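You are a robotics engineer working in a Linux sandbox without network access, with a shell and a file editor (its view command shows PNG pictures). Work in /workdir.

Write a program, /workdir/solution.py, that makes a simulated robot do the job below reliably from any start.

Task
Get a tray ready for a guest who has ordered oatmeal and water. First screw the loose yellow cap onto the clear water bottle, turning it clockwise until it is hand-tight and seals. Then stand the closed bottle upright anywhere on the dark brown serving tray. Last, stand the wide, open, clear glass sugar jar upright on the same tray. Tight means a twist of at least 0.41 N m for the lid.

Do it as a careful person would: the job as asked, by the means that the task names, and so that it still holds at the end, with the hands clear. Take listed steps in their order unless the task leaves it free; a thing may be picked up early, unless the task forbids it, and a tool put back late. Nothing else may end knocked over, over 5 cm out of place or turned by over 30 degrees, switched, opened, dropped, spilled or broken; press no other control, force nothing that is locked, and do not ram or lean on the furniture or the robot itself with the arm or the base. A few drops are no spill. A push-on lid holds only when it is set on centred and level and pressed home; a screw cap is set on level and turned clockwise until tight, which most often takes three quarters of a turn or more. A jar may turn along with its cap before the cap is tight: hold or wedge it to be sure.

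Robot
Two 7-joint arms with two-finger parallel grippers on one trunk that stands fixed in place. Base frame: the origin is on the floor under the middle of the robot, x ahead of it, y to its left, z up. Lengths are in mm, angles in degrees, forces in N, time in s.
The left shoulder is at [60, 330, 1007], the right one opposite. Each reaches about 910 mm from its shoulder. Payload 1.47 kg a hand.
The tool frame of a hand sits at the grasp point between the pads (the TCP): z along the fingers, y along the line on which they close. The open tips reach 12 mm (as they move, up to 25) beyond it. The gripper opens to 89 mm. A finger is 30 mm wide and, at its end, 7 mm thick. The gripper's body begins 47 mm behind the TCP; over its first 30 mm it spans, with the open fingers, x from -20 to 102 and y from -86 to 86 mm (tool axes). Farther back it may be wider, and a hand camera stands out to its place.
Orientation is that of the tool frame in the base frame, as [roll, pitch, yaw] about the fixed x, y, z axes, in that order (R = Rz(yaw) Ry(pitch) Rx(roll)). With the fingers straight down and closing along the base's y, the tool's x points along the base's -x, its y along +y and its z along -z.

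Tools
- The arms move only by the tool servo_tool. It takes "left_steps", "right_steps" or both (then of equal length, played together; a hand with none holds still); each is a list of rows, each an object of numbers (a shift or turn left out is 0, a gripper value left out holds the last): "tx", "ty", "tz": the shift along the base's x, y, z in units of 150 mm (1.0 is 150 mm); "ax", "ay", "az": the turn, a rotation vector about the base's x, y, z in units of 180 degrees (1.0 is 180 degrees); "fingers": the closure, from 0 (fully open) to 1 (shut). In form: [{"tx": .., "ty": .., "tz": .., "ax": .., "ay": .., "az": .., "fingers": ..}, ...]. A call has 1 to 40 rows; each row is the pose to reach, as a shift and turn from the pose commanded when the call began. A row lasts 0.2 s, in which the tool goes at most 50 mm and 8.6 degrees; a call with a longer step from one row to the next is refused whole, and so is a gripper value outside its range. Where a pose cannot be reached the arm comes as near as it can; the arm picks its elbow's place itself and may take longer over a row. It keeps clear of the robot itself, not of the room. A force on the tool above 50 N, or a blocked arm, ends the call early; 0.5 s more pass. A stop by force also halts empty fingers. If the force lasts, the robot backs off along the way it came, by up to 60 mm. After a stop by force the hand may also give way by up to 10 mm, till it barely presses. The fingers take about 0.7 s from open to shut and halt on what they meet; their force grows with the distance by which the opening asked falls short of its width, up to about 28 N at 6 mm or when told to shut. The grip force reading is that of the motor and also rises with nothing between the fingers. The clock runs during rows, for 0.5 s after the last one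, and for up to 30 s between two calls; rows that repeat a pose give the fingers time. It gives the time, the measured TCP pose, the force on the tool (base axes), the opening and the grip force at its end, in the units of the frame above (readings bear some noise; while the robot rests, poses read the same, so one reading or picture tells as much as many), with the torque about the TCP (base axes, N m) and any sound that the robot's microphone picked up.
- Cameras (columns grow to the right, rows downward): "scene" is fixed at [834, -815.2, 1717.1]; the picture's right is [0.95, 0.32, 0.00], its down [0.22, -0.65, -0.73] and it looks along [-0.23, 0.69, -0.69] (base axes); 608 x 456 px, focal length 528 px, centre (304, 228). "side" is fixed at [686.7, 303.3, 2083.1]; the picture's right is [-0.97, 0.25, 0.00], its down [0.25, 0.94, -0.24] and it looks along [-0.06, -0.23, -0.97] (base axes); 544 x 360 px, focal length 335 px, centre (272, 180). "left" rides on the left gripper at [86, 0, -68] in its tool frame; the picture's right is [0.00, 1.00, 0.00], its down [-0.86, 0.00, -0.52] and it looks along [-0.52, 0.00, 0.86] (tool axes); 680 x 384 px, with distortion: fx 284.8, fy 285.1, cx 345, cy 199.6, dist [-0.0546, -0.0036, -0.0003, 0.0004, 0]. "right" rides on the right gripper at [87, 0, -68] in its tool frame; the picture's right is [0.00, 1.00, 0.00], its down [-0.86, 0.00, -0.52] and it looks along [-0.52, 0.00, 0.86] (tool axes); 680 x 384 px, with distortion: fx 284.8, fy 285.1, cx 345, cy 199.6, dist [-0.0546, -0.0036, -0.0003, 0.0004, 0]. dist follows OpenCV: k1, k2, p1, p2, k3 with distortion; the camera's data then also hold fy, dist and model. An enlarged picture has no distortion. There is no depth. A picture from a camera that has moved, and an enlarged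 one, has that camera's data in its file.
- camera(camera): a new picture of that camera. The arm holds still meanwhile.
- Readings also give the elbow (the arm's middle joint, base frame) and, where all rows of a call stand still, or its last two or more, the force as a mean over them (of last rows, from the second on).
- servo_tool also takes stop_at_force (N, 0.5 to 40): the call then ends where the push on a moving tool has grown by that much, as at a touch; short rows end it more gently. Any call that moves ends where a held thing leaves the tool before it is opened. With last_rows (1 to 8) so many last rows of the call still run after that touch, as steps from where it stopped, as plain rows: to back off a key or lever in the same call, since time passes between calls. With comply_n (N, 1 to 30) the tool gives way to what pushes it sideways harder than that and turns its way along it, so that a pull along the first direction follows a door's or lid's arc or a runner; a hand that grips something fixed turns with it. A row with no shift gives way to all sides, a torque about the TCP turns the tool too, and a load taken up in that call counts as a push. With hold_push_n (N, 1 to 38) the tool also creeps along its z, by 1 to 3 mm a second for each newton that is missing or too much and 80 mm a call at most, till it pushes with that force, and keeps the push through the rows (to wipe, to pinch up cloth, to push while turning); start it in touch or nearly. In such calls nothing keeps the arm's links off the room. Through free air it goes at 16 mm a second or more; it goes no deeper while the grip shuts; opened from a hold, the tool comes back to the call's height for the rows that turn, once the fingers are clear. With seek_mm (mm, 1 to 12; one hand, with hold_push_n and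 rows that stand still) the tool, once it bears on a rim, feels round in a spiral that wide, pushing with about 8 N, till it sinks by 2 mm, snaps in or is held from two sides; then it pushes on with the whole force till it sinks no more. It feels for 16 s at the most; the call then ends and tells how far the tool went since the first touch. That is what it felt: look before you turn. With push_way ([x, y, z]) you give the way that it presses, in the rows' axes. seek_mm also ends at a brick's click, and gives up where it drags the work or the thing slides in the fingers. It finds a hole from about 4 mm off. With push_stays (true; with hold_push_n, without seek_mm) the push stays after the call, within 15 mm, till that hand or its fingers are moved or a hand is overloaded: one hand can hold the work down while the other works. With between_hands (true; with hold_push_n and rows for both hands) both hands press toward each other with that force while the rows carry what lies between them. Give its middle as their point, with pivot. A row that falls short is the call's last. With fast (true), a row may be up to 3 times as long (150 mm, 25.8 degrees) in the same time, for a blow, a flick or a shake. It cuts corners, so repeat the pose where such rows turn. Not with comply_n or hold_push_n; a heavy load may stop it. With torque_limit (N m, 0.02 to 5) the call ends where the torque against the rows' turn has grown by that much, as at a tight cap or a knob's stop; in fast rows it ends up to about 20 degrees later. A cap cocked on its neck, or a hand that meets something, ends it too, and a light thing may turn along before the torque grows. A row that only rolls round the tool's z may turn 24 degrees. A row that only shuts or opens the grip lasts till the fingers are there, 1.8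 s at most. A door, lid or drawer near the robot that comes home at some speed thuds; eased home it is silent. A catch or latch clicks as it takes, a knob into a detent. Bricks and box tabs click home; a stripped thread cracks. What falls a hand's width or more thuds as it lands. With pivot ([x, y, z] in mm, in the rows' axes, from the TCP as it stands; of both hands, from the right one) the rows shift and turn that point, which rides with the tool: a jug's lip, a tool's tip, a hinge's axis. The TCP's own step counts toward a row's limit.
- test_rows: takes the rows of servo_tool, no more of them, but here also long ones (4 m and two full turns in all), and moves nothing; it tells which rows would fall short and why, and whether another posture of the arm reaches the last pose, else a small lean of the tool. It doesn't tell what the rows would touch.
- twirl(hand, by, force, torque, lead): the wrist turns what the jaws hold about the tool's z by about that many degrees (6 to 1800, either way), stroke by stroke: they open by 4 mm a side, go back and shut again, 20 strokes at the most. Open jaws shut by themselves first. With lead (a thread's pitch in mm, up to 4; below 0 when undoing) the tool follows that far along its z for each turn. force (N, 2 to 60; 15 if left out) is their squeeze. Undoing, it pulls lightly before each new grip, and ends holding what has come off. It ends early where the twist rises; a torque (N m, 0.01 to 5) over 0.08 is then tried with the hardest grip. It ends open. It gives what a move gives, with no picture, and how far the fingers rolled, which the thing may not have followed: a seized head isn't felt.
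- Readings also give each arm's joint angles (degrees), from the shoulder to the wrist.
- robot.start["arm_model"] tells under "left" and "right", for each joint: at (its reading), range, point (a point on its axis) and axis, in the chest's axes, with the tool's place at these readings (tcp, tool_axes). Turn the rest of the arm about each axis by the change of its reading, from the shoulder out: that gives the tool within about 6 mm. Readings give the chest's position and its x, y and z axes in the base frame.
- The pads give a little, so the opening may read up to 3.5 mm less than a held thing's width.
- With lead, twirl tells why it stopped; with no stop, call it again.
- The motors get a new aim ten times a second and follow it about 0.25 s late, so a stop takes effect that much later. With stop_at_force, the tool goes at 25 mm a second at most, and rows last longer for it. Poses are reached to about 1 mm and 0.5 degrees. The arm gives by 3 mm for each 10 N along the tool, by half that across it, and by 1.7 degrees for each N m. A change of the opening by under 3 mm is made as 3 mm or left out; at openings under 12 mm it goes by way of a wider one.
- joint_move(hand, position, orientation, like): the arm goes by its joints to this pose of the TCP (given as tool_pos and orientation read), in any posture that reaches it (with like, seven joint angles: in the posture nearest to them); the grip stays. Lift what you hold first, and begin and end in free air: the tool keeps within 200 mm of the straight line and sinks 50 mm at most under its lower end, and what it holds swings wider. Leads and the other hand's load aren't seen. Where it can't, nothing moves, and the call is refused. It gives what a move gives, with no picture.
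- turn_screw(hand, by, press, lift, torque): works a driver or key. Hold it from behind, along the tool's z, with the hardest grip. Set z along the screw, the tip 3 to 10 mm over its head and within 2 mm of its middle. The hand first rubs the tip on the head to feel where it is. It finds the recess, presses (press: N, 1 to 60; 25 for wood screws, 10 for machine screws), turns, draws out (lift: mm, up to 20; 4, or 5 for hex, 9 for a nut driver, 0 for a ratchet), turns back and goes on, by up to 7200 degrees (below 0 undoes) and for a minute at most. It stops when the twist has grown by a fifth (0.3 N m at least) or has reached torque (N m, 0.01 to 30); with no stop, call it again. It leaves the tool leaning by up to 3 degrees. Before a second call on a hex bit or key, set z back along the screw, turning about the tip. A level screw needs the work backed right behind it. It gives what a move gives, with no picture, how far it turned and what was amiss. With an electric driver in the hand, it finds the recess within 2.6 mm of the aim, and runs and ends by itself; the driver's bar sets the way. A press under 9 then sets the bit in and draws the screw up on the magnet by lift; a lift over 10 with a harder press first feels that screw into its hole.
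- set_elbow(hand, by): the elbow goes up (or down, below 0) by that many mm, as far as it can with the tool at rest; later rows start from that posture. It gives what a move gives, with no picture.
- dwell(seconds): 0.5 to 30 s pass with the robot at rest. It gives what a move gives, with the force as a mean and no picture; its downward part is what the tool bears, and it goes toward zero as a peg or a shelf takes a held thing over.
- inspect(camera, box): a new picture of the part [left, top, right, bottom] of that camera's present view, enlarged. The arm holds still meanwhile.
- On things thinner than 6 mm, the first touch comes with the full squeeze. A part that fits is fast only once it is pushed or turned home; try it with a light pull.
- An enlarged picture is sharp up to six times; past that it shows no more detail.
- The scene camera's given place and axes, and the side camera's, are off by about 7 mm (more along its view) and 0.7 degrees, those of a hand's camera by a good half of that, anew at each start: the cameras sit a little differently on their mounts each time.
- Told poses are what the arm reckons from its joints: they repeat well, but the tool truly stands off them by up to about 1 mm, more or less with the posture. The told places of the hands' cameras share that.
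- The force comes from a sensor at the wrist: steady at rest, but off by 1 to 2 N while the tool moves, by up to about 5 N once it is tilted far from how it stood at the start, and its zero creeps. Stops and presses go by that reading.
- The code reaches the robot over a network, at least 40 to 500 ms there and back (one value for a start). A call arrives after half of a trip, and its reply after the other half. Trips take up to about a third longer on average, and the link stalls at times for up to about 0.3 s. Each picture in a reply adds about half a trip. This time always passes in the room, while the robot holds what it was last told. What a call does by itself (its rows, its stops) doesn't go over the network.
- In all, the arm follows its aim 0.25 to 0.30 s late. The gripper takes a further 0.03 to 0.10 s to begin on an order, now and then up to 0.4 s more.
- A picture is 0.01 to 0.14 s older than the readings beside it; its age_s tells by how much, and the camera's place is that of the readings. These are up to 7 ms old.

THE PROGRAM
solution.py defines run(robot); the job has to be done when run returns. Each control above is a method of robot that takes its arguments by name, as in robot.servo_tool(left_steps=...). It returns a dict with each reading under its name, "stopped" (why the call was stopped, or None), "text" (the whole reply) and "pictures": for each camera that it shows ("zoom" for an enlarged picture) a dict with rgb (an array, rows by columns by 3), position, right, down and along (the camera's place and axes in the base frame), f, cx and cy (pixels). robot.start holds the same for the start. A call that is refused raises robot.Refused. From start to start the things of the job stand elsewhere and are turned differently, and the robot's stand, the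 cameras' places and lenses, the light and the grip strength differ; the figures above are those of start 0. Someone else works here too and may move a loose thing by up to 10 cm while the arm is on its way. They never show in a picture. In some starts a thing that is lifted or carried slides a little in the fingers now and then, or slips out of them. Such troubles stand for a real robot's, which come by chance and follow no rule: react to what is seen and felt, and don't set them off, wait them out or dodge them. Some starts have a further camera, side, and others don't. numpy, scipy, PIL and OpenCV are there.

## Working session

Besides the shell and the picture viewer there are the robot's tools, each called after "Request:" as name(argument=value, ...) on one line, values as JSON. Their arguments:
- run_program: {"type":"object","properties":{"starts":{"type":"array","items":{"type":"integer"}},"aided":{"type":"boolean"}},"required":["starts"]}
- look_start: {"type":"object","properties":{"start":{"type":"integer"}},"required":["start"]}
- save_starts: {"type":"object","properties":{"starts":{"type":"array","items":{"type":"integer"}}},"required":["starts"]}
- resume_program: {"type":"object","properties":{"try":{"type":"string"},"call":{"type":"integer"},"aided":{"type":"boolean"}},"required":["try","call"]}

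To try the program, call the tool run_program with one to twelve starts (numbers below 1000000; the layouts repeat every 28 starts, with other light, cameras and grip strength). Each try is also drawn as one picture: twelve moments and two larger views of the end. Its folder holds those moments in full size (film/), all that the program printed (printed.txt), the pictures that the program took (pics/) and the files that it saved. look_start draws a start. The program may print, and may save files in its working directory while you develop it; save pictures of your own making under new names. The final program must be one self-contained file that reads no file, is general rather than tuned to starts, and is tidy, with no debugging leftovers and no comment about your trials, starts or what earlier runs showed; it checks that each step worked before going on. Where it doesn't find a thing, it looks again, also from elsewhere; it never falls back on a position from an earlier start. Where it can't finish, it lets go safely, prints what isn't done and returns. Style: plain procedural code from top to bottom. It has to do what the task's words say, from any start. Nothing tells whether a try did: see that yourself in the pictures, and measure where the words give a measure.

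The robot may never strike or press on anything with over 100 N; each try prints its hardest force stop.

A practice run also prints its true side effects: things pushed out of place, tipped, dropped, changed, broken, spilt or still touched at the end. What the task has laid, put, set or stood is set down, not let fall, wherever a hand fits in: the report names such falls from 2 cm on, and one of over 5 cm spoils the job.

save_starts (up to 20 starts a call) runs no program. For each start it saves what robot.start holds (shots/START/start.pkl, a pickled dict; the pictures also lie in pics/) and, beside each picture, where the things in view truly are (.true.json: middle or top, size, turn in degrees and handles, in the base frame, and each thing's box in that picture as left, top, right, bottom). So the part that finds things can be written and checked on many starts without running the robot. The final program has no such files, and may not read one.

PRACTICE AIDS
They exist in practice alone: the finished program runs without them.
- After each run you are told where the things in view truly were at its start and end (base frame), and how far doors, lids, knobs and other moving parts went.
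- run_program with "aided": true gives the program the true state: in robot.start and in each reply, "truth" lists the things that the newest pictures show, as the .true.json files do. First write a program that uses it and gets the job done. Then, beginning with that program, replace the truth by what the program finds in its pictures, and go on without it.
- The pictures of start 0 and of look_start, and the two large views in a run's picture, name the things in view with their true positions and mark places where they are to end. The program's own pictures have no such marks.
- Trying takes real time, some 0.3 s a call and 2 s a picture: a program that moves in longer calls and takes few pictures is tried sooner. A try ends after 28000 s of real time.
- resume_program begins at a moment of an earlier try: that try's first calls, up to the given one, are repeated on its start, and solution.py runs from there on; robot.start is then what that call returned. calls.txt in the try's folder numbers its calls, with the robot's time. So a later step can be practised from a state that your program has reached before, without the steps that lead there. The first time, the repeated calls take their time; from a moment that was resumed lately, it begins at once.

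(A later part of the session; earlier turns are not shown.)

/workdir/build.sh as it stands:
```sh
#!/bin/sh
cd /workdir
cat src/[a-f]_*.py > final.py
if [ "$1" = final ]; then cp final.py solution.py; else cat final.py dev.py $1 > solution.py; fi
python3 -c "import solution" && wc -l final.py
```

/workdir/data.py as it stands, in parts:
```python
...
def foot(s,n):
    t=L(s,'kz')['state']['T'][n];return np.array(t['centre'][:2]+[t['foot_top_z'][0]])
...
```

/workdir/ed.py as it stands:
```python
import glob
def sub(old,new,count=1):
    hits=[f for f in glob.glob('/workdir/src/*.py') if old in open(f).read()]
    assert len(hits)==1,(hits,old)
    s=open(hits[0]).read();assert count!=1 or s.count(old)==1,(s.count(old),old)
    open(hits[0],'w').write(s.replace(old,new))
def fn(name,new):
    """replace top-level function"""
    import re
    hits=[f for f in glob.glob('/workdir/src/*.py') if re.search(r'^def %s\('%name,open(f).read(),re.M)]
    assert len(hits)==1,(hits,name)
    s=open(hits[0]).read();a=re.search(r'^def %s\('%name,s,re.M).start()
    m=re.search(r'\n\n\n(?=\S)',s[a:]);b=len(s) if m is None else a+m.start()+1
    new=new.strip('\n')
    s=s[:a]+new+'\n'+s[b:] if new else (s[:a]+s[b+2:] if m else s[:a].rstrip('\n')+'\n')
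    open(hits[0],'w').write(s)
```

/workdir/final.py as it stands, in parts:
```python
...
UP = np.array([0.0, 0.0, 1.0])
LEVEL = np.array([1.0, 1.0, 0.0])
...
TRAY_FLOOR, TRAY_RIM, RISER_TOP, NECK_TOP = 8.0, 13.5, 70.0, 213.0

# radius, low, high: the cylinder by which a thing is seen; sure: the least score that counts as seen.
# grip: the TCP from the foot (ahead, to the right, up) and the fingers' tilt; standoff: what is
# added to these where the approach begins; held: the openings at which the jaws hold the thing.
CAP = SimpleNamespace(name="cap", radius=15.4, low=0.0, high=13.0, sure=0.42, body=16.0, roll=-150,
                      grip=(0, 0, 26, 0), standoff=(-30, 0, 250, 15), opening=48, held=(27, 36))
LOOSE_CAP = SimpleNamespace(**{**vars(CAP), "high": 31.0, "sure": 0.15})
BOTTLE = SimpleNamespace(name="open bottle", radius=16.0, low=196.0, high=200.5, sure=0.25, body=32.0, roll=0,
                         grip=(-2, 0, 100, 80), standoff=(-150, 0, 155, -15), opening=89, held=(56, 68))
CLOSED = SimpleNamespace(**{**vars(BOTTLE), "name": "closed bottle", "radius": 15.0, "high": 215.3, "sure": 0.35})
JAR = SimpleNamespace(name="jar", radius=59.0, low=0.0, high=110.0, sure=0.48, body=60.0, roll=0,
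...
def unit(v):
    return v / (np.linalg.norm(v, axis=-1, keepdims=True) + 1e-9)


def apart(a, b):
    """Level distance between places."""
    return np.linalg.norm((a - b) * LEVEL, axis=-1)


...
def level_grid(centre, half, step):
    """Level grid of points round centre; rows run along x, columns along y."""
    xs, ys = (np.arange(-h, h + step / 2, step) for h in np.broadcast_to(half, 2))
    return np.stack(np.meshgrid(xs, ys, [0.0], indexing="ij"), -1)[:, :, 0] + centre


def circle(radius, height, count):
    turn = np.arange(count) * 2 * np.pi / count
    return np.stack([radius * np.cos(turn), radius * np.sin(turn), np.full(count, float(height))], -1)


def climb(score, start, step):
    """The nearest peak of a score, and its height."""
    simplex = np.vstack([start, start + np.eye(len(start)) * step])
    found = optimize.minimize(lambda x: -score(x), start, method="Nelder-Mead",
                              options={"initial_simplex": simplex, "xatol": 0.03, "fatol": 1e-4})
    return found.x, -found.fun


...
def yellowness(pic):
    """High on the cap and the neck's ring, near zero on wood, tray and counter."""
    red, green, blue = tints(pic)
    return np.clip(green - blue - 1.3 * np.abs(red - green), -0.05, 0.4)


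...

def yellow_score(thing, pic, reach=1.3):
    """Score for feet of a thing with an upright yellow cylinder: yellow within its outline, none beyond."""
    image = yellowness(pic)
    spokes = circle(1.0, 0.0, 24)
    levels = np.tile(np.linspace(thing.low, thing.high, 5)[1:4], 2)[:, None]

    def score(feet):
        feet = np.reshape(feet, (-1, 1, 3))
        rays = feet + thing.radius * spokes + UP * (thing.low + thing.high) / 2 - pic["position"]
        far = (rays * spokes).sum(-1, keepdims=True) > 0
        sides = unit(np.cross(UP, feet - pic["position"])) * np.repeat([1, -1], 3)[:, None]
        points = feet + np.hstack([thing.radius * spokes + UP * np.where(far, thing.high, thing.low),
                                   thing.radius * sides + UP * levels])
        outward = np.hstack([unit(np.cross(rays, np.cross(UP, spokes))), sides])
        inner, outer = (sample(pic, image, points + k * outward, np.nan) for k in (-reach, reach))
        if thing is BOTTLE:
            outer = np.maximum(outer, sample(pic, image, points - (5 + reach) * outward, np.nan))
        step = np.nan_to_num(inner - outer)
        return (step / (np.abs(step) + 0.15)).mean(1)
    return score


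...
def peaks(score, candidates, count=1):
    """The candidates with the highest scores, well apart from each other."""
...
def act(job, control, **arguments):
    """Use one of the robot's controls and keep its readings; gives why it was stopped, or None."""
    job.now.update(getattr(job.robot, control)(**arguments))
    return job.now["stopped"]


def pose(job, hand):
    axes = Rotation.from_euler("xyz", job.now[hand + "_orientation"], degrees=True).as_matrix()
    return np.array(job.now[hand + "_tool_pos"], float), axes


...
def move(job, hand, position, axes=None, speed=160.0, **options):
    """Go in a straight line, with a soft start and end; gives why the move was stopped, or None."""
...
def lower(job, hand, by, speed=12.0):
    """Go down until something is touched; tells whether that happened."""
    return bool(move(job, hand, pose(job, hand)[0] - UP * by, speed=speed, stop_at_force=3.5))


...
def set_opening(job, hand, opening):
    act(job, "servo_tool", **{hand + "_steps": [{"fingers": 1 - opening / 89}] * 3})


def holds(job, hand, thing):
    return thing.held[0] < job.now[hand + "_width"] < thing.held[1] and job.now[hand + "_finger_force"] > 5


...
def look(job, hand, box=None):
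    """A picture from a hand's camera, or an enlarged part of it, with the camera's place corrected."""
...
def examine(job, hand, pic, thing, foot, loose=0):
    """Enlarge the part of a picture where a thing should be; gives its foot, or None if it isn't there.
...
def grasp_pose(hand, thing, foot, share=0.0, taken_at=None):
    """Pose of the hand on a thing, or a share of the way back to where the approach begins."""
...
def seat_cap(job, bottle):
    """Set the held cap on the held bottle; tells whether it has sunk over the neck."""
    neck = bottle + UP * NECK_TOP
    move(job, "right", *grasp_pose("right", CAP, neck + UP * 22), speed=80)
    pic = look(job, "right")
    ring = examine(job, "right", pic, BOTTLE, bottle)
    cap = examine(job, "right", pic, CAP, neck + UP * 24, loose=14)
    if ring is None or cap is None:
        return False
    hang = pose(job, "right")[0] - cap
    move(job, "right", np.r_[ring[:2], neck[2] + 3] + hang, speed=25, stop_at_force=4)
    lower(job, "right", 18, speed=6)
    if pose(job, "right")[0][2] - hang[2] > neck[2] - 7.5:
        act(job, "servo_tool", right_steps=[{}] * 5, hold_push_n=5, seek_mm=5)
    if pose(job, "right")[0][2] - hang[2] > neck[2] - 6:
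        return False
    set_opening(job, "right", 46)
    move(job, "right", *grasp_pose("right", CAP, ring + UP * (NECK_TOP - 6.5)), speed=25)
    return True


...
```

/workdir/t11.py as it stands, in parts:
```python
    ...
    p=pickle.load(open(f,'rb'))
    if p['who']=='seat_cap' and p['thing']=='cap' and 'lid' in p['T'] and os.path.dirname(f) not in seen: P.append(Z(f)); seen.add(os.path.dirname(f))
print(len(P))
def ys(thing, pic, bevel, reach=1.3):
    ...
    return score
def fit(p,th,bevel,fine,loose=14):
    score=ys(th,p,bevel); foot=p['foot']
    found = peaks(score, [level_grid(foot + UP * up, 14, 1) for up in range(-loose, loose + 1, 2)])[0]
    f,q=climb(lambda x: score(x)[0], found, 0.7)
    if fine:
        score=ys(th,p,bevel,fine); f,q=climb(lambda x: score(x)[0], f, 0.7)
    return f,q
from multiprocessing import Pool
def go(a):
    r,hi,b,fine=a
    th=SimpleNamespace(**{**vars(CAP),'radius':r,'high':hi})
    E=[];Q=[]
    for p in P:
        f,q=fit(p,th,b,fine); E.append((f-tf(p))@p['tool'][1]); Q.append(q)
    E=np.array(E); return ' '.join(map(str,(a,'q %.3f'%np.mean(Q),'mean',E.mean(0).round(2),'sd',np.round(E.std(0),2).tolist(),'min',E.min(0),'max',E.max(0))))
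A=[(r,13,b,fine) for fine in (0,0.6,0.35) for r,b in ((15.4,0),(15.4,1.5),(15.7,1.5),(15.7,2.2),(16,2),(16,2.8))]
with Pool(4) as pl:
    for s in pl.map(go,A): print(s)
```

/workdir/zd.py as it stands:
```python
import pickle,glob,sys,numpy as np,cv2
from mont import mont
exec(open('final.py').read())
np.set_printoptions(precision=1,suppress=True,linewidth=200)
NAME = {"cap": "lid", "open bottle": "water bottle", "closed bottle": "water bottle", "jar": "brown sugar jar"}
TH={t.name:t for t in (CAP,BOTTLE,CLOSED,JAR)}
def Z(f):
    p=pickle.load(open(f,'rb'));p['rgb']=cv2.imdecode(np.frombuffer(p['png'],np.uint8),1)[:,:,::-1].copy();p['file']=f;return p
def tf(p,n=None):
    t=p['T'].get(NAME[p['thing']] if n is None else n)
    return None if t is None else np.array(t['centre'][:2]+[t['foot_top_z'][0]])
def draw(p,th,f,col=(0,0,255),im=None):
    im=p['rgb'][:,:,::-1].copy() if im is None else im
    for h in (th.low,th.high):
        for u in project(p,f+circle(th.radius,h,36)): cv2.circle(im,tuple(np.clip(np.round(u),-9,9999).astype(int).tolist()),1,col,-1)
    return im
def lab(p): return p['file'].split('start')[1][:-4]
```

```bash
cd /workdir && python3 - <<'E'
s=open('t11.py').read()
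s=s[:s.index('def fit(')]+'''
def fit(p,th,bevel,reach,loose=14):
    score=ys(th,p,bevel,reach); foot=p['foot']
    found = peaks(score, [level_grid(foot + UP * up, 14, 1) for up in range(-loose, loose + 1, 2)])[0]
    return climb(lambda x: score(x)[0], found, 0.7)
from multiprocessing import Pool
def go(a):
    r,hi,b,fine=a
    th=SimpleNamespace(**{**vars(CAP),'radius':r,'high':hi})
    E=[];Q=[]
    for p in P:
        f,q=fit(p,th,b,fine); E.append((f-tf(p))@p['tool'][1]); Q.append(q)
    E=np.array(E); return ' '.join(map(str,(a,'q %.3f %.3f'%(np.mean(Q),min(Q)),'mean',E.mean(0).round(2),'sd',np.round(E.std(0),2).tolist(),'min',E.min(0),'max',E.max(0))))
A=[(r,13,b,fine) for fine in (0.7,0.55,0.4) for r,b in ((15.4,1.5),(15.4,1.8),(15.3,1.5),(15.5,1.8))]
with Pool(4) as pl:
    for s in pl.map(go,A): print(s)
'''
open('t12.py','w').write(s)
s=open('t11.py').read()
s=s[:s.index('def fit(')].replace("p['who']=='seat_cap' and p['thing']=='cap' and 'lid' in p['T'] and os.path.dirname(f) not in seen","p['who'] in ('grasp','find_cap','bring') and p['thing'] in ('cap','closed bottle') and NAME[p['thing']] in p['T'] and '019' not in f")+'''
from multiprocessing import Pool
def go(a):
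    name,r,b=a
    th=SimpleNamespace(**{**vars(TH[name]),'radius':r})
    out=[]
    for near in (0,1):
        E=[];Q=[]
        for p in P:
            if p['thing']!=name: continue
            if p['T'][NAME[name]]['tilt']>5: continue
            d=np.linalg.norm(p['position']-p['foot']-UP*th.high)
            if (d<(215 if name=='cap' else 150))!=near: continue
            score=ys(th,p,b); foot=p['foot']
            found = peaks(score, level_grid(foot, 14, 1))[0]
            f,q=climb(lambda x: score(np.r_[x,foot[2]])[0], found[:2], 0.7)
            e=np.r_[f-tf(p)[:2],0]; fw=unit((foot-p['position'])*LEVEL)
            E.append([e@fw,e@np.cross(fw,UP)]); Q.append(q)
        E=np.array(E); out.append(' '.join(map(str,(a,near,len(E),'q %.3f %.3f'%(np.mean(Q),min(Q)),'mean',E.mean(0).round(2),'sd',np.round(E.std(0),2).tolist(),'min',E.min(0),'max',E.max(0)))))
    return '\\n'.join(out)
A=[('cap',15.4,0),('cap',15.4,1.6),('closed bottle',15,0),('closed bottle',15.4,1.6)]
with Pool(4) as pl:
    for s in pl.map(go,A): print(s)
'''
open('t13.py','w').write(s)
E
python3 t12.py; python3 t13.py
```

```text
28
(15.4, 13, 1.5, 0.7) q 0.673 0.629 mean [0.8 0.1 0.7] sd [0.71, 0.48, 0.83] min [-0.4 -0.8 -0.8] max [2.6 1.2 2.7]
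(15.4, 13, 1.8, 0.7) q 0.663 0.614 mean [ 1.3  0.1 -0. ] sd [0.87, 0.47, 0.9] min [-0.5 -0.8 -1.5] max [3.2 1.2 2. ]
(15.3, 13, 1.5, 0.7) q 0.673 0.630 mean [1.3 0.1 0.2] sd [0.75, 0.49, 0.86] min [ 0.1 -0.8 -1.2] max [3.  1.2 2.3]
(15.5, 13, 1.8, 0.7) q 0.663 0.613 mean [0.8 0.1 0.4] sd [0.81, 0.48, 0.86] min [-0.4 -0.8 -1.1] max [2.7 1.3 2.6]
(15.4, 13, 1.5, 0.55) q 0.645 0.595 mean [0.6 0.2 0.9] sd [0.7, 0.46, 0.79] min [-0.6 -0.6 -0.7] max [2.1 1.4 2.5]
(15.4, 13, 1.8, 0.55) q 0.630 0.576 mean [0.9 0.2 0.5] sd [0.69, 0.44, 0.8] min [-0.4 -0.6 -1.2] max [2.5 1.3 2.2]
(15.3, 13, 1.5, 0.55) q 0.644 0.595 mean [1.2 0.1 0.3] sd [0.65, 0.48, 0.75] min [ 0.2 -0.8 -1.1] max [2.6 1.4 2.2]
(15.5, 13, 1.8, 0.55) q 0.630 0.575 mean [0.3 0.2 0.9] sd [0.64, 0.44, 0.73] min [-1.  -0.6 -0.6] max [1.9 1.3 2.3]
(15.4, 13, 1.5, 0.4) q 0.597 0.538 mean [0.2 0.2 1.3] sd [0.63, 0.47, 0.78] min [-1.  -0.7 -0.1] max [1.5 1.3 3.1]
(15.4, 13, 1.8, 0.4) q 0.588 0.525 mean [0.5 0.2 0.9] sd [0.62, 0.48, 0.76] min [-0.5 -0.8 -0.4] max [1.7 1.4 2.3]
(15.3, 13, 1.5, 0.4) q 0.597 0.539 mean [0.7 0.2 0.8] sd [0.64, 0.46, 0.78] min [-0.5 -0.7 -0.7] max [2.2 1.2 2.6]
(15.5, 13, 1.8, 0.4) q 0.588 0.524 mean [-0.   0.2  1.4] sd [0.62, 0.46, 0.75] min [-1.  -0.7  0. ] max [1.2 1.3 2.7]
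149
('cap', 15.4, 0) 0 52 q 0.733 0.720 mean [-1.  -0.2] sd [1.62, 1.32] min [-5.4 -3.6] max [1.6 2.6]
('cap', 15.4, 0) 1 21 q 0.735 0.726 mean [-1.3 -0.2] sd [1.08, 0.75] min [-3.3 -1.3] max [0.1 1.6]
('cap', 15.4, 1.6) 0 52 q 0.712 0.637 mean [ 0.5 -0.1] sd [1.76, 1.25] min [-4.5 -3.5] max [3.4 2.7]
('cap', 15.4, 1.6) 1 21 q 0.733 0.722 mean [ 0.  -0.2] sd [1.46, 0.71] min [-3.3 -0.9] max [1.9 1.5]
('closed bottle', 15, 0) 0 47 q 0.732 0.693 mean [ 0.4 -0.3] sd [1.14, 1.29] min [-1.9 -1.9] max [2.4 5.2]
('closed bottle', 15, 0) 1 29 q 0.738 0.722 mean [ 0.5 -0.2] sd [1.0, 1.71] min [-1.4 -1.9] max [3.3 5.7]
('closed bottle', 15.4, 1.6) 0 47 q 0.730 0.690 mean [ 2.  -0.3] sd [1.38, 1.28] min [-1.3 -1.9] max [4.5 5.1]
('closed bottle', 15.4, 1.6) 1 29 q 0.736 0.696 mean [ 1.9 -0.2] sd [1.35, 1.73] min [-0.5 -1.9] max [6.2 5.7]
```

```bash
cd /workdir && cp -r src src_025 && cat > e5.py <<'E'
from ed import *
sub('''# radius, low, high: the cylinder by which a thing is seen; sure: the least score that counts as seen.
''','''# radius, low, high, bevel: the cylinder by which a thing is seen, and how much narrower its top is;
# reach: how far to each side of its outline colours are compared; sure: the least score that counts.
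''')
sub('''CAP = SimpleNamespace(name="cap", radius=15.4, low=0.0, high=13.0, sure=0.42, body=16.0, roll=-150,
                      grip=(0, 0, 26, 0), standoff=(-30, 0, 250, 15), opening=48, held=(27, 36))
''','''CAP = SimpleNamespace(name="cap", radius=15.5, low=0.0, high=13.0, bevel=1.8, reach=1.3, sure=0.42, body=16.0,
                      roll=-150, grip=(0, 0, 26, 0), standoff=(-30, 0, 250, 15), opening=48, held=(27, 36))
HELD_CAP = SimpleNamespace(**{**vars(CAP), "reach": 0.55, "sure": 0.35})
''')
sub('''BOTTLE = SimpleNamespace(name="open bottle", radius=16.0, low=196.0, high=200.5, sure=0.25, body=32.0, roll=0,
                         grip=(-2, 0, 100, 80), standoff=(-150, 0, 155, -15), opening=89, held=(56, 68))
''','''BOTTLE = SimpleNamespace(name="open bottle", radius=16.0, low=196.0, high=200.5, bevel=0.0, reach=1.3, sure=0.25,
                         body=32.0, roll=0, grip=(-2, 0, 100, 80), standoff=(-150, 0, 155, -15), opening=89,
                         held=(56, 68))
''')
sub('def yellow_score(thing, pic, reach=1.3):','def yellow_score(thing, pic):')
sub('''    image = yellowness(pic)
    spokes = circle(1.0, 0.0, 24)
''','''    image, reach = yellowness(pic), thing.reach
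    spokes = circle(1.0, 0.0, 24)
    top, bottom = circle(thing.radius - thing.bevel, thing.high, 24), circle(thing.radius, thing.low, 24)
''')
sub('''        points = feet + np.hstack([thing.radius * spokes + UP * np.where(far, thing.high, thing.low),
                                   thing.radius * sides + UP * levels])
''','''        points = feet + np.hstack([np.where(far, top, bottom), thing.radius * sides + UP * levels])
''')
fn('seat_cap','''def seen_sunk(job, neck):
    """Whether the cap is seen to have sunk over the top of the neck."""
    cap = examine(job, "right", look(job, "right"), HELD_CAP, neck, loose=14)
    return cap is not None and cap[2] < neck[2] - 4.5 and apart(cap, neck) < 5


def seat_cap(job, bottle):
    """Set the held cap on the held bottle and grip it anew on the neck's axis; tells whether it sits there."""
    neck = bottle + UP * NECK_TOP
    move(job, "right", *grasp_pose("right", CAP, neck + UP * 22), speed=80)
    pic = look(job, "right")
    bottle = examine(job, "right", pic, BOTTLE, bottle)
    cap = examine(job, "right", pic, HELD_CAP, neck + UP * 24, loose=14)
    if bottle is None or cap is None:
        return False
    neck = bottle + UP * NECK_TOP
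    move(job, "right", pose(job, "right")[0] + neck + UP * 3 - cap, speed=25, stop_at_force=4)
    lower(job, "right", 18, speed=6)
    if not seen_sunk(job, neck):
        sank = act(job, "servo_tool", right_steps=[{}] * 5, hold_push_n=5, seek_mm=5)
        if not (seen_sunk(job, neck) and sank):
            return False
    set_opening(job, "right", 46)
    move(job, "right", *grasp_pose("right", CAP, neck - UP * 6.5), speed=25)
    set_opening(job, "right", 0)
    return holds(job, "right", CAP)
''')
sub('''        sank = act(job, "servo_tool", right_steps=[{}] * 5, hold_push_n=5, seek_mm=5)
        if not (seen_sunk(job, neck) and sank):''','''        act(job, "servo_tool", right_steps=[{}] * 5, hold_push_n=5, seek_mm=5)
        if not seen_sunk(job, neck):''')
E
python3 e5.py && ./build.sh && python3 -c "import solution" && awk 'length>120' final.py | wc -l; cat res.py mkres.py
```

```text
800 final.py
0


def run(robot):
    job = SimpleNamespace(robot=robot, now=dict(robot.start), top=ROUGH_TOP, mount=dict.fromkeys(SHOULDER, np.zeros(3)))
    at = np.array([480., -200, 1150])
    go_above(job, "right", at); go_above(job, "left", np.array([480., 300, 0]))
    move(job, "right", at, aim("right", SHOULDER["left"], 0))
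    axes = Rotation.from_euler("ZYZ", [-70, 180 - 105, 180], degrees=True).as_matrix()
    move(job, "left", np.array([480., 130, 1200]), axes)
    print(pose(job, "left"), pose(job, "right"))
    P = []
    for w in (89, 54, 44, 31):
        set_opening(job, "right", w)
        P.append(dict(_look(job, "left", [300, 0, 600, 260]), tool=pose(job, "right")))
    pickle.dump(P, open("span.pkl", "wb"))
import sys,re
l=[l for l in open('runs/%s/log.txt'%sys.argv[1]) if l.startswith('SURVEY')][0]
v=[float(x) for x in re.findall(r'-?\d+\.\d*',l.replace('np.float64',''))]
open('res.py','w').write('''

def survey(job):
    v = %r
    job.top, job.lane, job.edge, job.tray = v[0], v[1], tuple(v[2:4]), np.array(v[4:8])
    job.mount = {"left": np.array(v[8:11]), "right": np.array(v[11:14])}
    _log(%r)
'''%(v,l.strip()))
```

Request:
run_program(starts=[264,10,16,18,24,26,3,12], aided=true)

```text
start 264: the program ran to its end; ended at 606 s after 367 calls; force stops 0; side effects: none; picture: runs/026_start264/film.png
truly, at the start (base frame, mm): water bottle middle [533.0, -214.0, 962.0], turned 95.0 degrees; serving tray middle [644.0, 235.0, 865.0], turned -98.0 degrees; brown sugar jar middle [673.0, -445.0, 981.0], turned -64.0 degrees; lid middle [527.0, -119.0, 862.0], turned 178.0 degrees
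truly, at the end (base frame, mm): water bottle middle [662.0, 330.0, 970.0], turned 136.0 degrees; serving tray middle [644.0, 235.0, 865.0], turned -98.0 degrees; brown sugar jar middle [639.0, 171.0, 919.0], turned -15.0 degrees; lid middle [662.0, 330.0, 1074.0], turned -112.0 degrees; fruit rings knob middle [896.0, 384.0, 1071.0], turned to 0.0 degrees (shut 0.0, open 360.0); foam bowl middle [719.0, -207.0, 1031.0], turned -8.0 degrees; foam bowl middle [719.0, -207.0, 1025.0], turned -8.0 degrees; berry flakes knob middle [889.0, 219.0, 1071.0], turned to 0.0 degrees (shut 0.0, open 360.0); foam bowl middle [719.0, -207.0, 1019.0], turned -8.0 degrees; foam bowl middle [719.0, -207.0, 1012.0], turned -8.0 degrees; foam bowl middle [719.0, -207.0, 1006.0], turned -8.0 degrees; foam bowl middle [719.0, -207.0, 999.0], turned -8.0 degrees; foam bowl middle [719.0, -207.0, 993.0], turned -8.0 degrees; apple middle [684.0, 690.0, 1114.0], turned -149.0 degrees; foam bowl middle [719.0, -207.0, 986.0], turned -8.0 degrees; foam bowl middle [719.0, -207.0, 980.0], turned -8.0 degrees
truly, parts that move: fruit rings knob turns from 0 (shut) to 360 (open) degrees: 0 at the start, 0 to 0 on the way, 0 at the end; berry flakes knob turns from 0 (shut) to 360 (open) degrees: 0 at the start, 0 to 0 on the way, 0 at the end; oatmeal kettle dial turns from 0 (shut) to 140 (open) degrees: 70 at the start, 70 to 70 on the way, 70 at the end; raisin flakes knob turns from 0 (shut) to 360 (open) degrees: 0 at the start, 0 to 0 on the way, 0 at the end; oatmeal kettle lid turns from 0 (shut) to 100 (open) degrees: -0 at the start, -0 to -0 on the way, -0 at the end
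The cap has left the fingers.
The cap is tight: it bears 0.59 N m.
The jar slipped or touched something on its way.
The jar slipped or touched something on its way.
Done: the closed bottle and the jar stand on the tray.

start 10: the program ran to its end; ended at 413 s after 214 calls; force stops 0; side effects: none; picture: runs/026_start10/film.png
truly, at the start (base frame, mm): water bottle middle [698.0, 29.0, 980.0], turned -62.0 degrees; serving tray middle [648.0, 369.0, 882.0], turned -93.0 degrees; brown sugar jar middle [717.0, -363.0, 998.0], turned 132.0 degrees; lid middle [546.0, -82.0, 880.0], turned 178.0 degrees; foam bowl middle [739.0, -167.0, 1049.0], turned -7.0 degrees; foam bowl middle [739.0, -167.0, 1043.0], turned -7.0 degrees; foam bowl middle [739.0, -167.0, 1036.0], turned -7.0 degrees; foam bowl middle [739.0, -167.0, 1030.0], turned -7.0 degrees; foam bowl middle [739.0, -167.0, 1023.0], turned -7.0 degrees; foam bowl middle [739.0, -167.0, 1017.0], turned -7.0 degrees; foam bowl middle [739.0, -167.0, 1011.0], turned -7.0 degrees; foam bowl middle [739.0, -167.0, 1004.0], turned -7.0 degrees; foam bowl middle [739.0, -167.0, 998.0], turned -7.0 degrees; foam bowl middle [739.0, -167.0, 991.0], turned -7.0 degrees; foam bowl middle [739.0, -167.0, 985.0], turned -7.0 degrees; foam bowl middle [739.0, -167.0, 979.0], turned -7.0 degrees
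truly, at the end (base frame, mm): water bottle middle [659.0, 467.0, 988.0], turned -33.0 degrees; serving tray middle [648.0, 369.0, 882.0], turned -93.0 degrees; brown sugar jar middle [645.0, 308.0, 936.0], turned -171.0 degrees; lid middle [659.0, 467.0, 1091.0], turned -41.0 degrees; berry flakes knob middle [904.0, 261.0, 1088.0], turned to 0.0 degrees (shut 0.0, open 360.0); fruit rings knob middle [909.0, 426.0, 1088.0], turned to 0.0 degrees (shut 0.0, open 360.0); foam bowl middle [739.0, -167.0, 1049.0], turned -7.0 degrees; foam bowl middle [739.0, -167.0, 1043.0], turned -7.0 degrees; foam bowl middle [739.0, -167.0, 1036.0], turned -7.0 degrees; foam bowl middle [739.0, -167.0, 1030.0], turned -7.0 degrees; foam bowl middle [739.0, -167.0, 1023.0], turned -7.0 degrees; foam bowl middle [739.0, -167.0, 1017.0], turned -7.0 degrees; foam bowl middle [739.0, -167.0, 1011.0], turned -7.0 degrees; bowl riser middle [736.0, -267.0, 908.0], turned -92.0 degrees; foam bowl middle [739.0, -167.0, 1004.0], turned -7.0 degrees; apple middle [694.0, 729.0, 1132.0], turned -149.0 degrees
truly, parts that move: berry flakes knob turns from 0 (shut) to 360 (open) degrees: 0 at the start, 0 to 0 on the way, 0 at the end; fruit rings knob turns from 0 (shut) to 360 (open) degrees: 0 at the start, 0 to 0 on the way, 0 at the end; raisin flakes knob turns from 0 (shut) to 360 (open) degrees: 0 at the start, 0 to 0 on the way, 0 at the end; oatmeal kettle dial turns from 0 (shut) to 140 (open) degrees: 70 at the start, 70 to 70 on the way, 70 at the end
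The cap is tight: it bears 0.67 N m.
Done: the closed bottle and the jar stand on the tray.

start 16: the program ran to its end; ended at 351 s after 214 calls; force stops 0; side effects: none; picture: runs/026_start16/film.png
truly, at the start (base frame, mm): water bottle middle [580.0, 43.0, 964.0], turned -16.0 degrees; serving tray middle [659.0, 424.0, 867.0], turned -46.0 degrees; brown sugar jar middle [688.0, -396.0, 983.0], turned -111.0 degrees; lid middle [527.0, -74.0, 864.0], turned 178.0 degrees; foam bowl middle [719.0, -160.0, 1034.0], turned -7.0 degrees; foam bowl middle [719.0, -160.0, 1027.0], turned -7.0 degrees; foam bowl middle [719.0, -160.0, 1021.0], turned -7.0 degrees; foam bowl middle [719.0, -160.0, 1014.0], turned -7.0 degrees; foam bowl middle [719.0, -160.0, 1008.0], turned -7.0 degrees; foam bowl middle [719.0, -160.0, 1002.0], turned -7.0 degrees; foam bowl middle [719.0, -160.0, 995.0], turned -7.0 degrees; foam bowl middle [719.0, -160.0, 989.0], turned -7.0 degrees; foam bowl middle [719.0, -160.0, 982.0], turned -7.0 degrees; foam bowl middle [719.0, -160.0, 976.0], turned -7.0 degrees; foam bowl middle [719.0, -160.0, 970.0], turned -7.0 degrees; foam bowl middle [719.0, -160.0, 963.0], turned -7.0 degrees
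truly, at the end (base frame, mm): water bottle middle [597.0, 491.0, 972.0], turned 31.0 degrees; serving tray middle [659.0, 424.0, 867.0], turned -46.0 degrees; brown sugar jar middle [709.0, 377.0, 921.0], turned -37.0 degrees; lid middle [597.0, 491.0, 1076.0], turned -32.0 degrees; berry flakes knob middle [888.0, 266.0, 1073.0], turned to 0.0 degrees (shut 0.0, open 360.0); fruit rings knob middle [893.0, 431.0, 1073.0], turned to 0.0 degrees (shut 0.0, open 360.0); foam bowl middle [719.0, -160.0, 1034.0], turned -7.0 degrees; foam bowl middle [719.0, -160.0, 1027.0], turned -7.0 degrees; foam bowl middle [719.0, -160.0, 1021.0], turned -7.0 degrees; foam bowl middle [719.0, -160.0, 1014.0], turned -7.0 degrees; foam bowl middle [719.0, -160.0, 1008.0], turned -7.0 degrees; foam bowl middle [719.0, -160.0, 1002.0], turned -7.0 degrees; foam bowl middle [719.0, -160.0, 995.0], turned -7.0 degrees; bowl riser middle [715.0, -260.0, 893.0], turned -92.0 degrees; foam bowl middle [719.0, -160.0, 989.0], turned -7.0 degrees; foam bowl middle [719.0, -160.0, 982.0], turned -7.0 degrees
truly, parts that move: berry flakes knob turns from 0 (shut) to 360 (open) degrees: 0 at the start, 0 to 0 on the way, 0 at the end; fruit rings knob turns from 0 (shut) to 360 (open) degrees: 0 at the start, 0 to 0 on the way, 0 at the end; oatmeal kettle dial turns from 0 (shut) to 140 (open) degrees: 70 at the start, 70 to 70 on the way, 70 at the end; raisin flakes knob turns from 0 (shut) to 360 (open) degrees: 0 at the start, 0 to 0 on the way, 0 at the end; oatmeal kettle lid turns from 0 (shut) to 100 (open) degrees: -0 at the start, -0 to -0 on the way, -0 at the end
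The cap is tight: it bears 0.60 N m.
Done: the closed bottle and the jar stand on the tray.

start 18: the program ran to its end; ended at 453 s after 209 calls; force stops 0; side effects: none; picture: runs/026_start18/film.png
truly, at the start (base frame, mm): water bottle middle [615.0, 76.0, 969.0], turned -115.0 degrees; serving tray middle [650.0, 403.0, 871.0], turned 168.0 degrees; brown sugar jar middle [674.0, -346.0, 987.0], turned 170.0 degrees
truly, at the end (base frame, mm): water bottle middle [744.0, 385.0, 977.0], turned -86.0 degrees; serving tray middle [650.0, 403.0, 871.0], turned 168.0 degrees; brown sugar jar middle [596.0, 415.0, 925.0], turned -119.0 degrees; lid middle [744.0, 385.0, 1080.0], turned -42.0 degrees; berry flakes knob middle [871.0, 265.0, 1077.0], turned to 0.0 degrees (shut 0.0, open 360.0); fruit rings knob middle [870.0, 430.0, 1077.0], turned to 0.0 degrees (shut 0.0, open 360.0); foam bowl middle [719.0, -168.0, 1038.0], turned -5.0 degrees; foam bowl middle [719.0, -168.0, 1032.0], turned -5.0 degrees; foam bowl middle [719.0, -168.0, 1025.0], turned -5.0 degrees; foam bowl middle [719.0, -168.0, 1019.0], turned -5.0 degrees; foam bowl middle [719.0, -168.0, 1012.0], turned -5.0 degrees; foam bowl middle [719.0, -168.0, 1006.0], turned -5.0 degrees; foam bowl middle [719.0, -168.0, 1000.0], turned -5.0 degrees; foam bowl middle [719.0, -168.0, 993.0], turned -5.0 degrees; bowl riser middle [719.0, -268.0, 897.0], turned -90.0 degrees; foam bowl middle [719.0, -168.0, 987.0], turned -5.0 degrees
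truly, parts that move: berry flakes knob turns from 0 (shut) to 360 (open) degrees: 0 at the start, 0 to 0 on the way, 0 at the end; fruit rings knob turns from 0 (shut) to 360 (open) degrees: 0 at the start, 0 to 0 on the way, 0 at the end; raisin flakes knob turns from 0 (shut) to 360 (open) degrees: 0 at the start, 0 to 0 on the way, 0 at the end; oatmeal kettle dial turns from 0 (shut) to 140 (open) degrees: 70 at the start, 70 to 70 on the way, 70 at the end
The cap is tight: it bears 0.65 N m.
Done: the closed bottle and the jar stand on the tray.

start 24: the program ran to its end; ended at 365 s after 214 calls; force stops 0; side effects: none; picture: runs/026_start24/film.png
truly, at the start (base frame, mm): water bottle middle [664.0, 62.0, 972.0], turned 1.0 degrees; serving tray middle [606.0, 420.0, 874.0], turned -10.0 degrees; brown sugar jar middle [737.0, -312.0, 990.0], turned 107.0 degrees; lid middle [555.0, -27.0, 872.0], turned -174.0 degrees; foam bowl middle [758.0, -85.0, 1041.0], turned 1.0 degrees; foam bowl middle [758.0, -85.0, 1035.0], turned 1.0 degrees; foam bowl middle [758.0, -85.0, 1028.0], turned 1.0 degrees; foam bowl middle [758.0, -85.0, 1022.0], turned 1.0 degrees; foam bowl middle [758.0, -85.0, 1015.0], turned 1.0 degrees; foam bowl middle [758.0, -85.0, 1009.0], turned 1.0 degrees; foam bowl middle [758.0, -85.0, 1003.0], turned 1.0 degrees; foam bowl middle [758.0, -85.0, 996.0], turned 1.0 degrees; foam bowl middle [758.0, -85.0, 990.0], turned 1.0 degrees; foam bowl middle [758.0, -85.0, 983.0], turned 1.0 degrees; foam bowl middle [758.0, -85.0, 977.0], turned 1.0 degrees; foam bowl middle [758.0, -85.0, 971.0], turned 1.0 degrees
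truly, at the end (base frame, mm): water bottle middle [702.0, 403.0, 980.0], turned 31.0 degrees; serving tray middle [606.0, 420.0, 874.0], turned -10.0 degrees; brown sugar jar middle [553.0, 427.0, 928.0], turned 173.0 degrees; lid middle [702.0, 403.0, 1083.0], turned -41.0 degrees; berry flakes knob middle [864.0, 361.0, 1080.0], turned to 0.0 degrees (shut 0.0, open 360.0); fruit rings knob middle [846.0, 525.0, 1080.0], turned to 0.0 degrees (shut 0.0, open 360.0); raisin flakes knob middle [882.0, 197.0, 1080.0], turned to 0.0 degrees (shut 0.0, open 360.0); oatmeal kettle dial middle [737.0, -671.0, 904.0], turned to 70.0 degrees (shut 0.0, open 140.0); foam bowl middle [758.0, -85.0, 1041.0], turned 1.0 degrees; foam bowl middle [758.0, -85.0, 1035.0], turned 1.0 degrees; foam bowl middle [758.0, -85.0, 1028.0], turned 1.0 degrees; bowl riser middle [769.0, -185.0, 900.0], turned -84.0 degrees; foam bowl middle [758.0, -85.0, 1022.0], turned 1.0 degrees; foam bowl middle [758.0, -85.0, 1015.0], turned 1.0 degrees
truly, parts that move: berry flakes knob turns from 0 (shut) to 360 (open) degrees: 0 at the start, 0 to 0 on the way, 0 at the end; fruit rings knob turns from 0 (shut) to 360 (open) degrees: 0 at the start, 0 to 0 on the way, 0 at the end; raisin flakes knob turns from 0 (shut) to 360 (open) degrees: 0 at the start, 0 to 0 on the way, 0 at the end; oatmeal kettle dial turns from 0 (shut) to 140 (open) degrees: 70 at the start, 70 to 70 on the way, 70 at the end; oatmeal kettle lid turns from 0 (shut) to 100 (open) degrees: -0 at the start, -0 to -0 on the way, -0 at the end
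The cap is tight: it bears 0.66 N m.
Done: the closed bottle and the jar stand on the tray.

start 26: the program ran to its end; ended at 513 s after 302 calls; force stops 0; side effects: none; picture: runs/026_start26/film.png
truly, at the start (base frame, mm): water bottle middle [516.0, -210.0, 966.0], turned -159.0 degrees; serving tray middle [695.0, 261.0, 869.0], turned -35.0 degrees; brown sugar jar middle [738.0, -457.0, 985.0], turned -86.0 degrees; lid middle [542.0, -137.0, 866.0], turned 175.0 degrees
truly, at the end (base frame, mm): water bottle middle [620.0, 312.0, 974.0], turned -106.0 degrees; serving tray middle [695.0, 261.0, 869.0], turned -35.0 degrees; brown sugar jar middle [750.0, 222.0, 923.0], turned -27.0 degrees; lid middle [620.0, 313.0, 1078.0], turned -51.0 degrees; foam bowl middle [729.0, -235.0, 1036.0], turned -11.0 degrees; foam bowl middle [729.0, -235.0, 1029.0], turned -11.0 degrees; foam bowl middle [729.0, -235.0, 1023.0], turned -11.0 degrees; foam bowl middle [729.0, -235.0, 1016.0], turned -11.0 degrees; fruit rings knob middle [938.0, 345.0, 1075.0], turned to 0.0 degrees (shut 0.0, open 360.0); foam bowl middle [729.0, -235.0, 1010.0], turned -11.0 degrees; apple middle [743.0, 662.0, 1118.0], turned -152.0 degrees; foam bowl middle [729.0, -235.0, 1003.0], turned -11.0 degrees; foam bowl middle [729.0, -235.0, 997.0], turned -11.0 degrees; foam bowl middle [729.0, -235.0, 990.0], turned -11.0 degrees; berry flakes knob middle [922.0, 181.0, 1075.0], turned to 0.0 degrees (shut 0.0, open 360.0); foam bowl middle [729.0, -235.0, 984.0], turned -11.0 degrees
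truly, parts that move: fruit rings knob turns from 0 (shut) to 360 (open) degrees: 0 at the start, 0 to 0 on the way, 0 at the end; berry flakes knob turns from 0 (shut) to 360 (open) degrees: 0 at the start, 0 to 0 on the way, 0 at the end; raisin flakes knob turns from 0 (shut) to 360 (open) degrees: 0 at the start, 0 to 0 on the way, 0 at the end; oatmeal kettle lid turns from 0 (shut) to 100 (open) degrees: -0 at the start, -0 to -0 on the way, -0 at the end; oatmeal kettle dial turns from 0 (shut) to 140 (open) degrees: 70 at the start, 70 to 70 on the way, 70 at the end
The cap has left the fingers.
The cap is tight: it bears 0.56 N m.
Done: the closed bottle and the jar stand on the tray.

start 3: the program ran to its end; ended at 384 s after 210 calls; force stops 0; side effects: none; picture: runs/026_start3/film.png
truly, at the start (base frame, mm): water bottle middle [674.0, -61.0, 981.0], turned -164.0 degrees; serving tray middle [692.0, 275.0, 883.0], turned 82.0 degrees; brown sugar jar middle [665.0, -495.0, 999.0], turned 12.0 degrees; lid middle [536.0, -165.0, 881.0], turned 173.0 degrees; foam bowl middle [719.0, -268.0, 1050.0], turned -12.0 degrees; foam bowl middle [719.0, -268.0, 1044.0], turned -12.0 degrees; foam bowl middle [719.0, -268.0, 1037.0], turned -12.0 degrees; foam bowl middle [719.0, -268.0, 1031.0], turned -12.0 degrees; foam bowl middle [719.0, -268.0, 1024.0], turned -12.0 degrees; foam bowl middle [719.0, -268.0, 1018.0], turned -12.0 degrees; foam bowl middle [719.0, -268.0, 1011.0], turned -12.0 degrees
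truly, at the end (base frame, mm): water bottle middle [709.0, 370.0, 989.0], turned -131.0 degrees; serving tray middle [692.0, 275.0, 883.0], turned 82.0 degrees; brown sugar jar middle [688.0, 214.0, 937.0], turned 75.0 degrees; lid middle [709.0, 370.0, 1092.0], turned -47.0 degrees; foam bowl middle [719.0, -268.0, 1050.0], turned -12.0 degrees; apple middle [759.0, 628.0, 1133.0], turned -154.0 degrees; foam bowl middle [719.0, -268.0, 1044.0], turned -12.0 degrees; foam bowl middle [719.0, -268.0, 1037.0], turned -12.0 degrees; foam bowl middle [719.0, -268.0, 1031.0], turned -12.0 degrees; foam bowl middle [719.0, -268.0, 1024.0], turned -12.0 degrees; foam bowl middle [719.0, -268.0, 1018.0], turned -12.0 degrees; foam bowl middle [719.0, -268.0, 1011.0], turned -12.0 degrees; fruit rings knob middle [945.0, 306.0, 1089.0], turned to 0.0 degrees (shut 0.0, open 360.0); foam bowl middle [719.0, -268.0, 1005.0], turned -12.0 degrees; foam bowl middle [719.0, -268.0, 999.0], turned -12.0 degrees; apple middle [689.0, 688.0, 1120.0], turned 96.0 degrees
truly, parts that move: fruit rings knob turns from 0 (shut) to 360 (open) degrees: 0 at the start, 0 to 0 on the way, 0 at the end; berry flakes knob turns from 0 (shut) to 360 (open) degrees: 0 at the start, 0 to 0 on the way, 0 at the end; raisin flakes knob turns from 0 (shut) to 360 (open) degrees: 0 at the start, 0 to 0 on the way, 0 at the end; oatmeal kettle lid turns from 0 (shut) to 100 (open) degrees: -0 at the start, -0 to -0 on the way, -0 at the end; oatmeal kettle dial turns from 0 (shut) to 140 (open) degrees: 70 at the start, 70 to 70 on the way, 70 at the end
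The cap is tight: it bears 0.64 N m.
Done: the closed bottle and the jar stand on the tray.

start 12: the program ran to its end; ended at 377 s after 224 calls; force stops 0; side effects: none; picture: runs/026_start12/film.png
truly, at the start (base frame, mm): water bottle middle [533.0, -214.0, 979.0], turned 95.0 degrees; serving tray middle [644.0, 235.0, 881.0], turned -98.0 degrees; brown sugar jar middle [673.0, -445.0, 997.0], turned -64.0 degrees; lid middle [527.0, -119.0, 879.0], turned 178.0 degrees; foam bowl middle [719.0, -207.0, 1048.0], turned -8.0 degrees; foam bowl middle [719.0, -207.0, 1041.0], turned -8.0 degrees; foam bowl middle [719.0, -207.0, 1035.0], turned -8.0 degrees; foam bowl middle [719.0, -207.0, 1029.0], turned -8.0 degrees; foam bowl middle [719.0, -207.0, 1022.0], turned -8.0 degrees; foam bowl middle [719.0, -207.0, 1016.0], turned -8.0 degrees; foam bowl middle [719.0, -207.0, 1009.0], turned -8.0 degrees; foam bowl middle [719.0, -207.0, 1003.0], turned -8.0 degrees; foam bowl middle [719.0, -207.0, 996.0], turned -8.0 degrees; foam bowl middle [719.0, -207.0, 990.0], turned -8.0 degrees; foam bowl middle [719.0, -207.0, 984.0], turned -8.0 degrees; foam bowl middle [719.0, -207.0, 977.0], turned -8.0 degrees
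truly, at the end (base frame, mm): water bottle middle [656.0, 329.0, 987.0], turned 139.0 degrees; serving tray middle [644.0, 235.0, 881.0], turned -98.0 degrees; brown sugar jar middle [633.0, 172.0, 935.0], turned -6.0 degrees; lid middle [656.0, 329.0, 1090.0], turned -50.0 degrees; fruit rings knob middle [896.0, 384.0, 1087.0], turned to 0.0 degrees (shut 0.0, open 360.0); foam bowl middle [719.0, -207.0, 1048.0], turned -8.0 degrees; foam bowl middle [719.0, -207.0, 1041.0], turned -8.0 degrees; berry flakes knob middle [889.0, 219.0, 1087.0], turned to 0.0 degrees (shut 0.0, open 360.0); foam bowl middle [719.0, -207.0, 1035.0], turned -8.0 degrees; foam bowl middle [719.0, -207.0, 1029.0], turned -8.0 degrees; foam bowl middle [719.0, -207.0, 1022.0], turned -8.0 degrees; foam bowl middle [719.0, -207.0, 1016.0], turned -8.0 degrees; apple middle [684.0, 690.0, 1130.0], turned -149.0 degrees; foam bowl middle [719.0, -207.0, 1009.0], turned -8.0 degrees; foam bowl middle [719.0, -207.0, 1003.0], turned -8.0 degrees; foam bowl middle [719.0, -207.0, 996.0], turned -8.0 degrees
truly, parts that move: fruit rings knob turns from 0 (shut) to 360 (open) degrees: 0 at the start, 0 to 0 on the way, 0 at the end; berry flakes knob turns from 0 (shut) to 360 (open) degrees: 0 at the start, 0 to 0 on the way, 0 at the end; raisin flakes knob turns from 0 (shut) to 360 (open) degrees: 0 at the start, 0 to 0 on the way, 0 at the end; oatmeal kettle lid turns from 0 (shut) to 100 (open) degrees: -0 at the start, -0 to -0 on the way, -0 at the end; oatmeal kettle dial turns from 0 (shut) to 140 (open) degrees: 70 at the start, 70 to 70 on the way, 70 at the end
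The cap is tight: it bears 0.61 N m.
Done: the closed bottle and the jar stand on the tray.
```

```bash
cd /workdir; python3 ev.py 026; for d in runs/026*; do echo $d; grep -E "SEE (seat_cap right cap|seen_sunk)|screw_on/seat_cap R" $d/log.txt | sed 's/ q \[[^]]*\]//; s/  */ /g' | cut -c1-150; done
```

```text
3: rolled259 
10: seek@86 rolled261 
12: rolled259 
16: seek@84 rolled261 
18: rolled262 
24: seek@85 rolled259 
26: lost@112 seek@174 rolled261 
264: lost@92 MOVED:lid37@124 TILT:lid180@124 rolled261 slipJ@279 slipJ@300 
runs/026_start10
81 SEE seat_cap right cap ok q 0.67 [ 554.7 -21.1 1111. ] exp [-0.5 -0.2 -0.5] err [-1.3 -0.1 0. ]
85 SEE seen_sunk right cap ok q 0.67 [ 556.1 -19.6 1086.5] exp [-0.6 0.4 -1. ] err [-0.9 0.4 0.5]
86 t158 close_bottle/screw_on/seat_cap R [ 556.6 -24. 1103.9] F [-0.3 3.5 4.4] Mz 0.03 w 31.4 28.1 ['the right tool went since the first touch: [-0.5,
88 SEE seen_sunk right cap ok q 0.63 [ 556. -22.9 1079.7] exp [-0.7 -2.9 -7.8] err [-1. 1.1 -0.3]
runs/026_start12
96 SEE seat_cap right cap ok q 0.62 [ 540.7 0.6 1104.2] exp [ 0.1 -0.1 -5.2] err [ 0.7 0.6 -2.8]
100 SEE seen_sunk right cap ok q 0.60 [ 540.9 1.3 1076.7] exp [-0.8 -0.2 -8.7] err [-0.1 0.3 -2.3]
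runs/026_start16
79 SEE seat_cap right cap ok q 0.63 [ 534. 10.5 1092.5] exp [-1.2 0.4 -2.6] err [ 0. -0.5 -0.5]
83 SEE seen_sunk right cap ok q 0.61 [ 536.5 10.3 1069.4] exp [ 0.3 0.1 -1.7] err [ 0.5 0.3 -1.6]
84 t119 close_bottle/screw_on/seat_cap R [ 534.4 11. 1090.5] F [ 0. -1.2 -0.3] Mz -0.01 w 31.2 27.9 ['the right tool went since the first touch: [-2.2
86 SEE seen_sunk right cap ok q 0.58 [ 534.5 10.8 1062.9] exp [-1.8 0.6 -8.2] err [ 1.5 -0.2 -1.1]
runs/026_start18
79 SEE seat_cap right cap ok q 0.63 [ 536.9 14.1 1095.1] exp [ 3.4 0.5 -4.2] err [ 0.9 -0.9 -2.9]
83 SEE seen_sunk right cap ok q 0.58 [ 533. 14.2 1065.8] exp [ 1.6 -0.1 -9.5] err [ 1. -0.8 -3.2]
runs/026_start24
80 SEE seat_cap right cap ok q 0.63 [ 560.6 -32.4 1100.3] exp [-2.2 -0.4 -2.7] err [-1.4 0.6 -0.7]
84 SEE seen_sunk right cap ok q 0.64 [ 561.4 -30.4 1076.8] exp [ 1. 0.3 -2.2] err [-0.6 0.6 -1.2]
85 t134 close_bottle/screw_on/seat_cap R [ 560.8 -30.3 1098. ] F [ 0.6 -0.6 0.1] Mz 0.0 w 31.3 27.7 ['the right tool went since the first touch: [-1.7
87 SEE seen_sunk right cap ok q 0.60 [ 561. -30.4 1069.5] exp [ 0.6 0.3 -9.5] err [ 1. -0.4 -2.5]
runs/026_start26
169 SEE seat_cap right cap ok q 0.64 [ 557.3 -22.4 1096.4] exp [-0.1 -0.3 -1. ] err [-0.7 0.6 -1.6]
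173 SEE seen_sunk right cap ok q 0.63 [ 556.7 -21.8 1070.7] exp [ 0.8 0.8 -2.7] err [-0.3 0.2 -1.3]
174 t276 close_bottle/screw_on/seat_cap R [ 555.2 -26.9 1090.6] F [-0.1 3.1 3.5] Mz -0.01 w 31.2 27.7 ['the right tool went since the first touch: [-0
176 SEE seen_sunk right cap ok q 0.60 [ 555.6 -26.4 1064.5] exp [-0.3 -3.7 -8.9] err [-0.4 0.6 -1.5]
runs/026_start264
196 SEE seat_cap right cap ok q 0.63 [ 541.3 2.2 1089.1] exp [-0.9 0. -3.5] err [ 0.3 0.2 -1.9]
200 SEE seen_sunk right cap ok q 0.60 [ 542.2 2.7 1059.3] exp [ 0.9 0.3 -9.3] err [ 1.2 -0.3 -2.7]
runs/026_start3
79 SEE seat_cap right cap ok q 0.62 [ 558.4 -50.4 1107.4] exp [ 0.1 -0.7 -5. ] err [ 0.4 0.6 -0.6]
83 SEE seen_sunk right cap ok q 0.60 [ 557.2 -49. 1079.6] exp [-0. -0.4 -8.8] err [ 0.2 1. -1.4]
```

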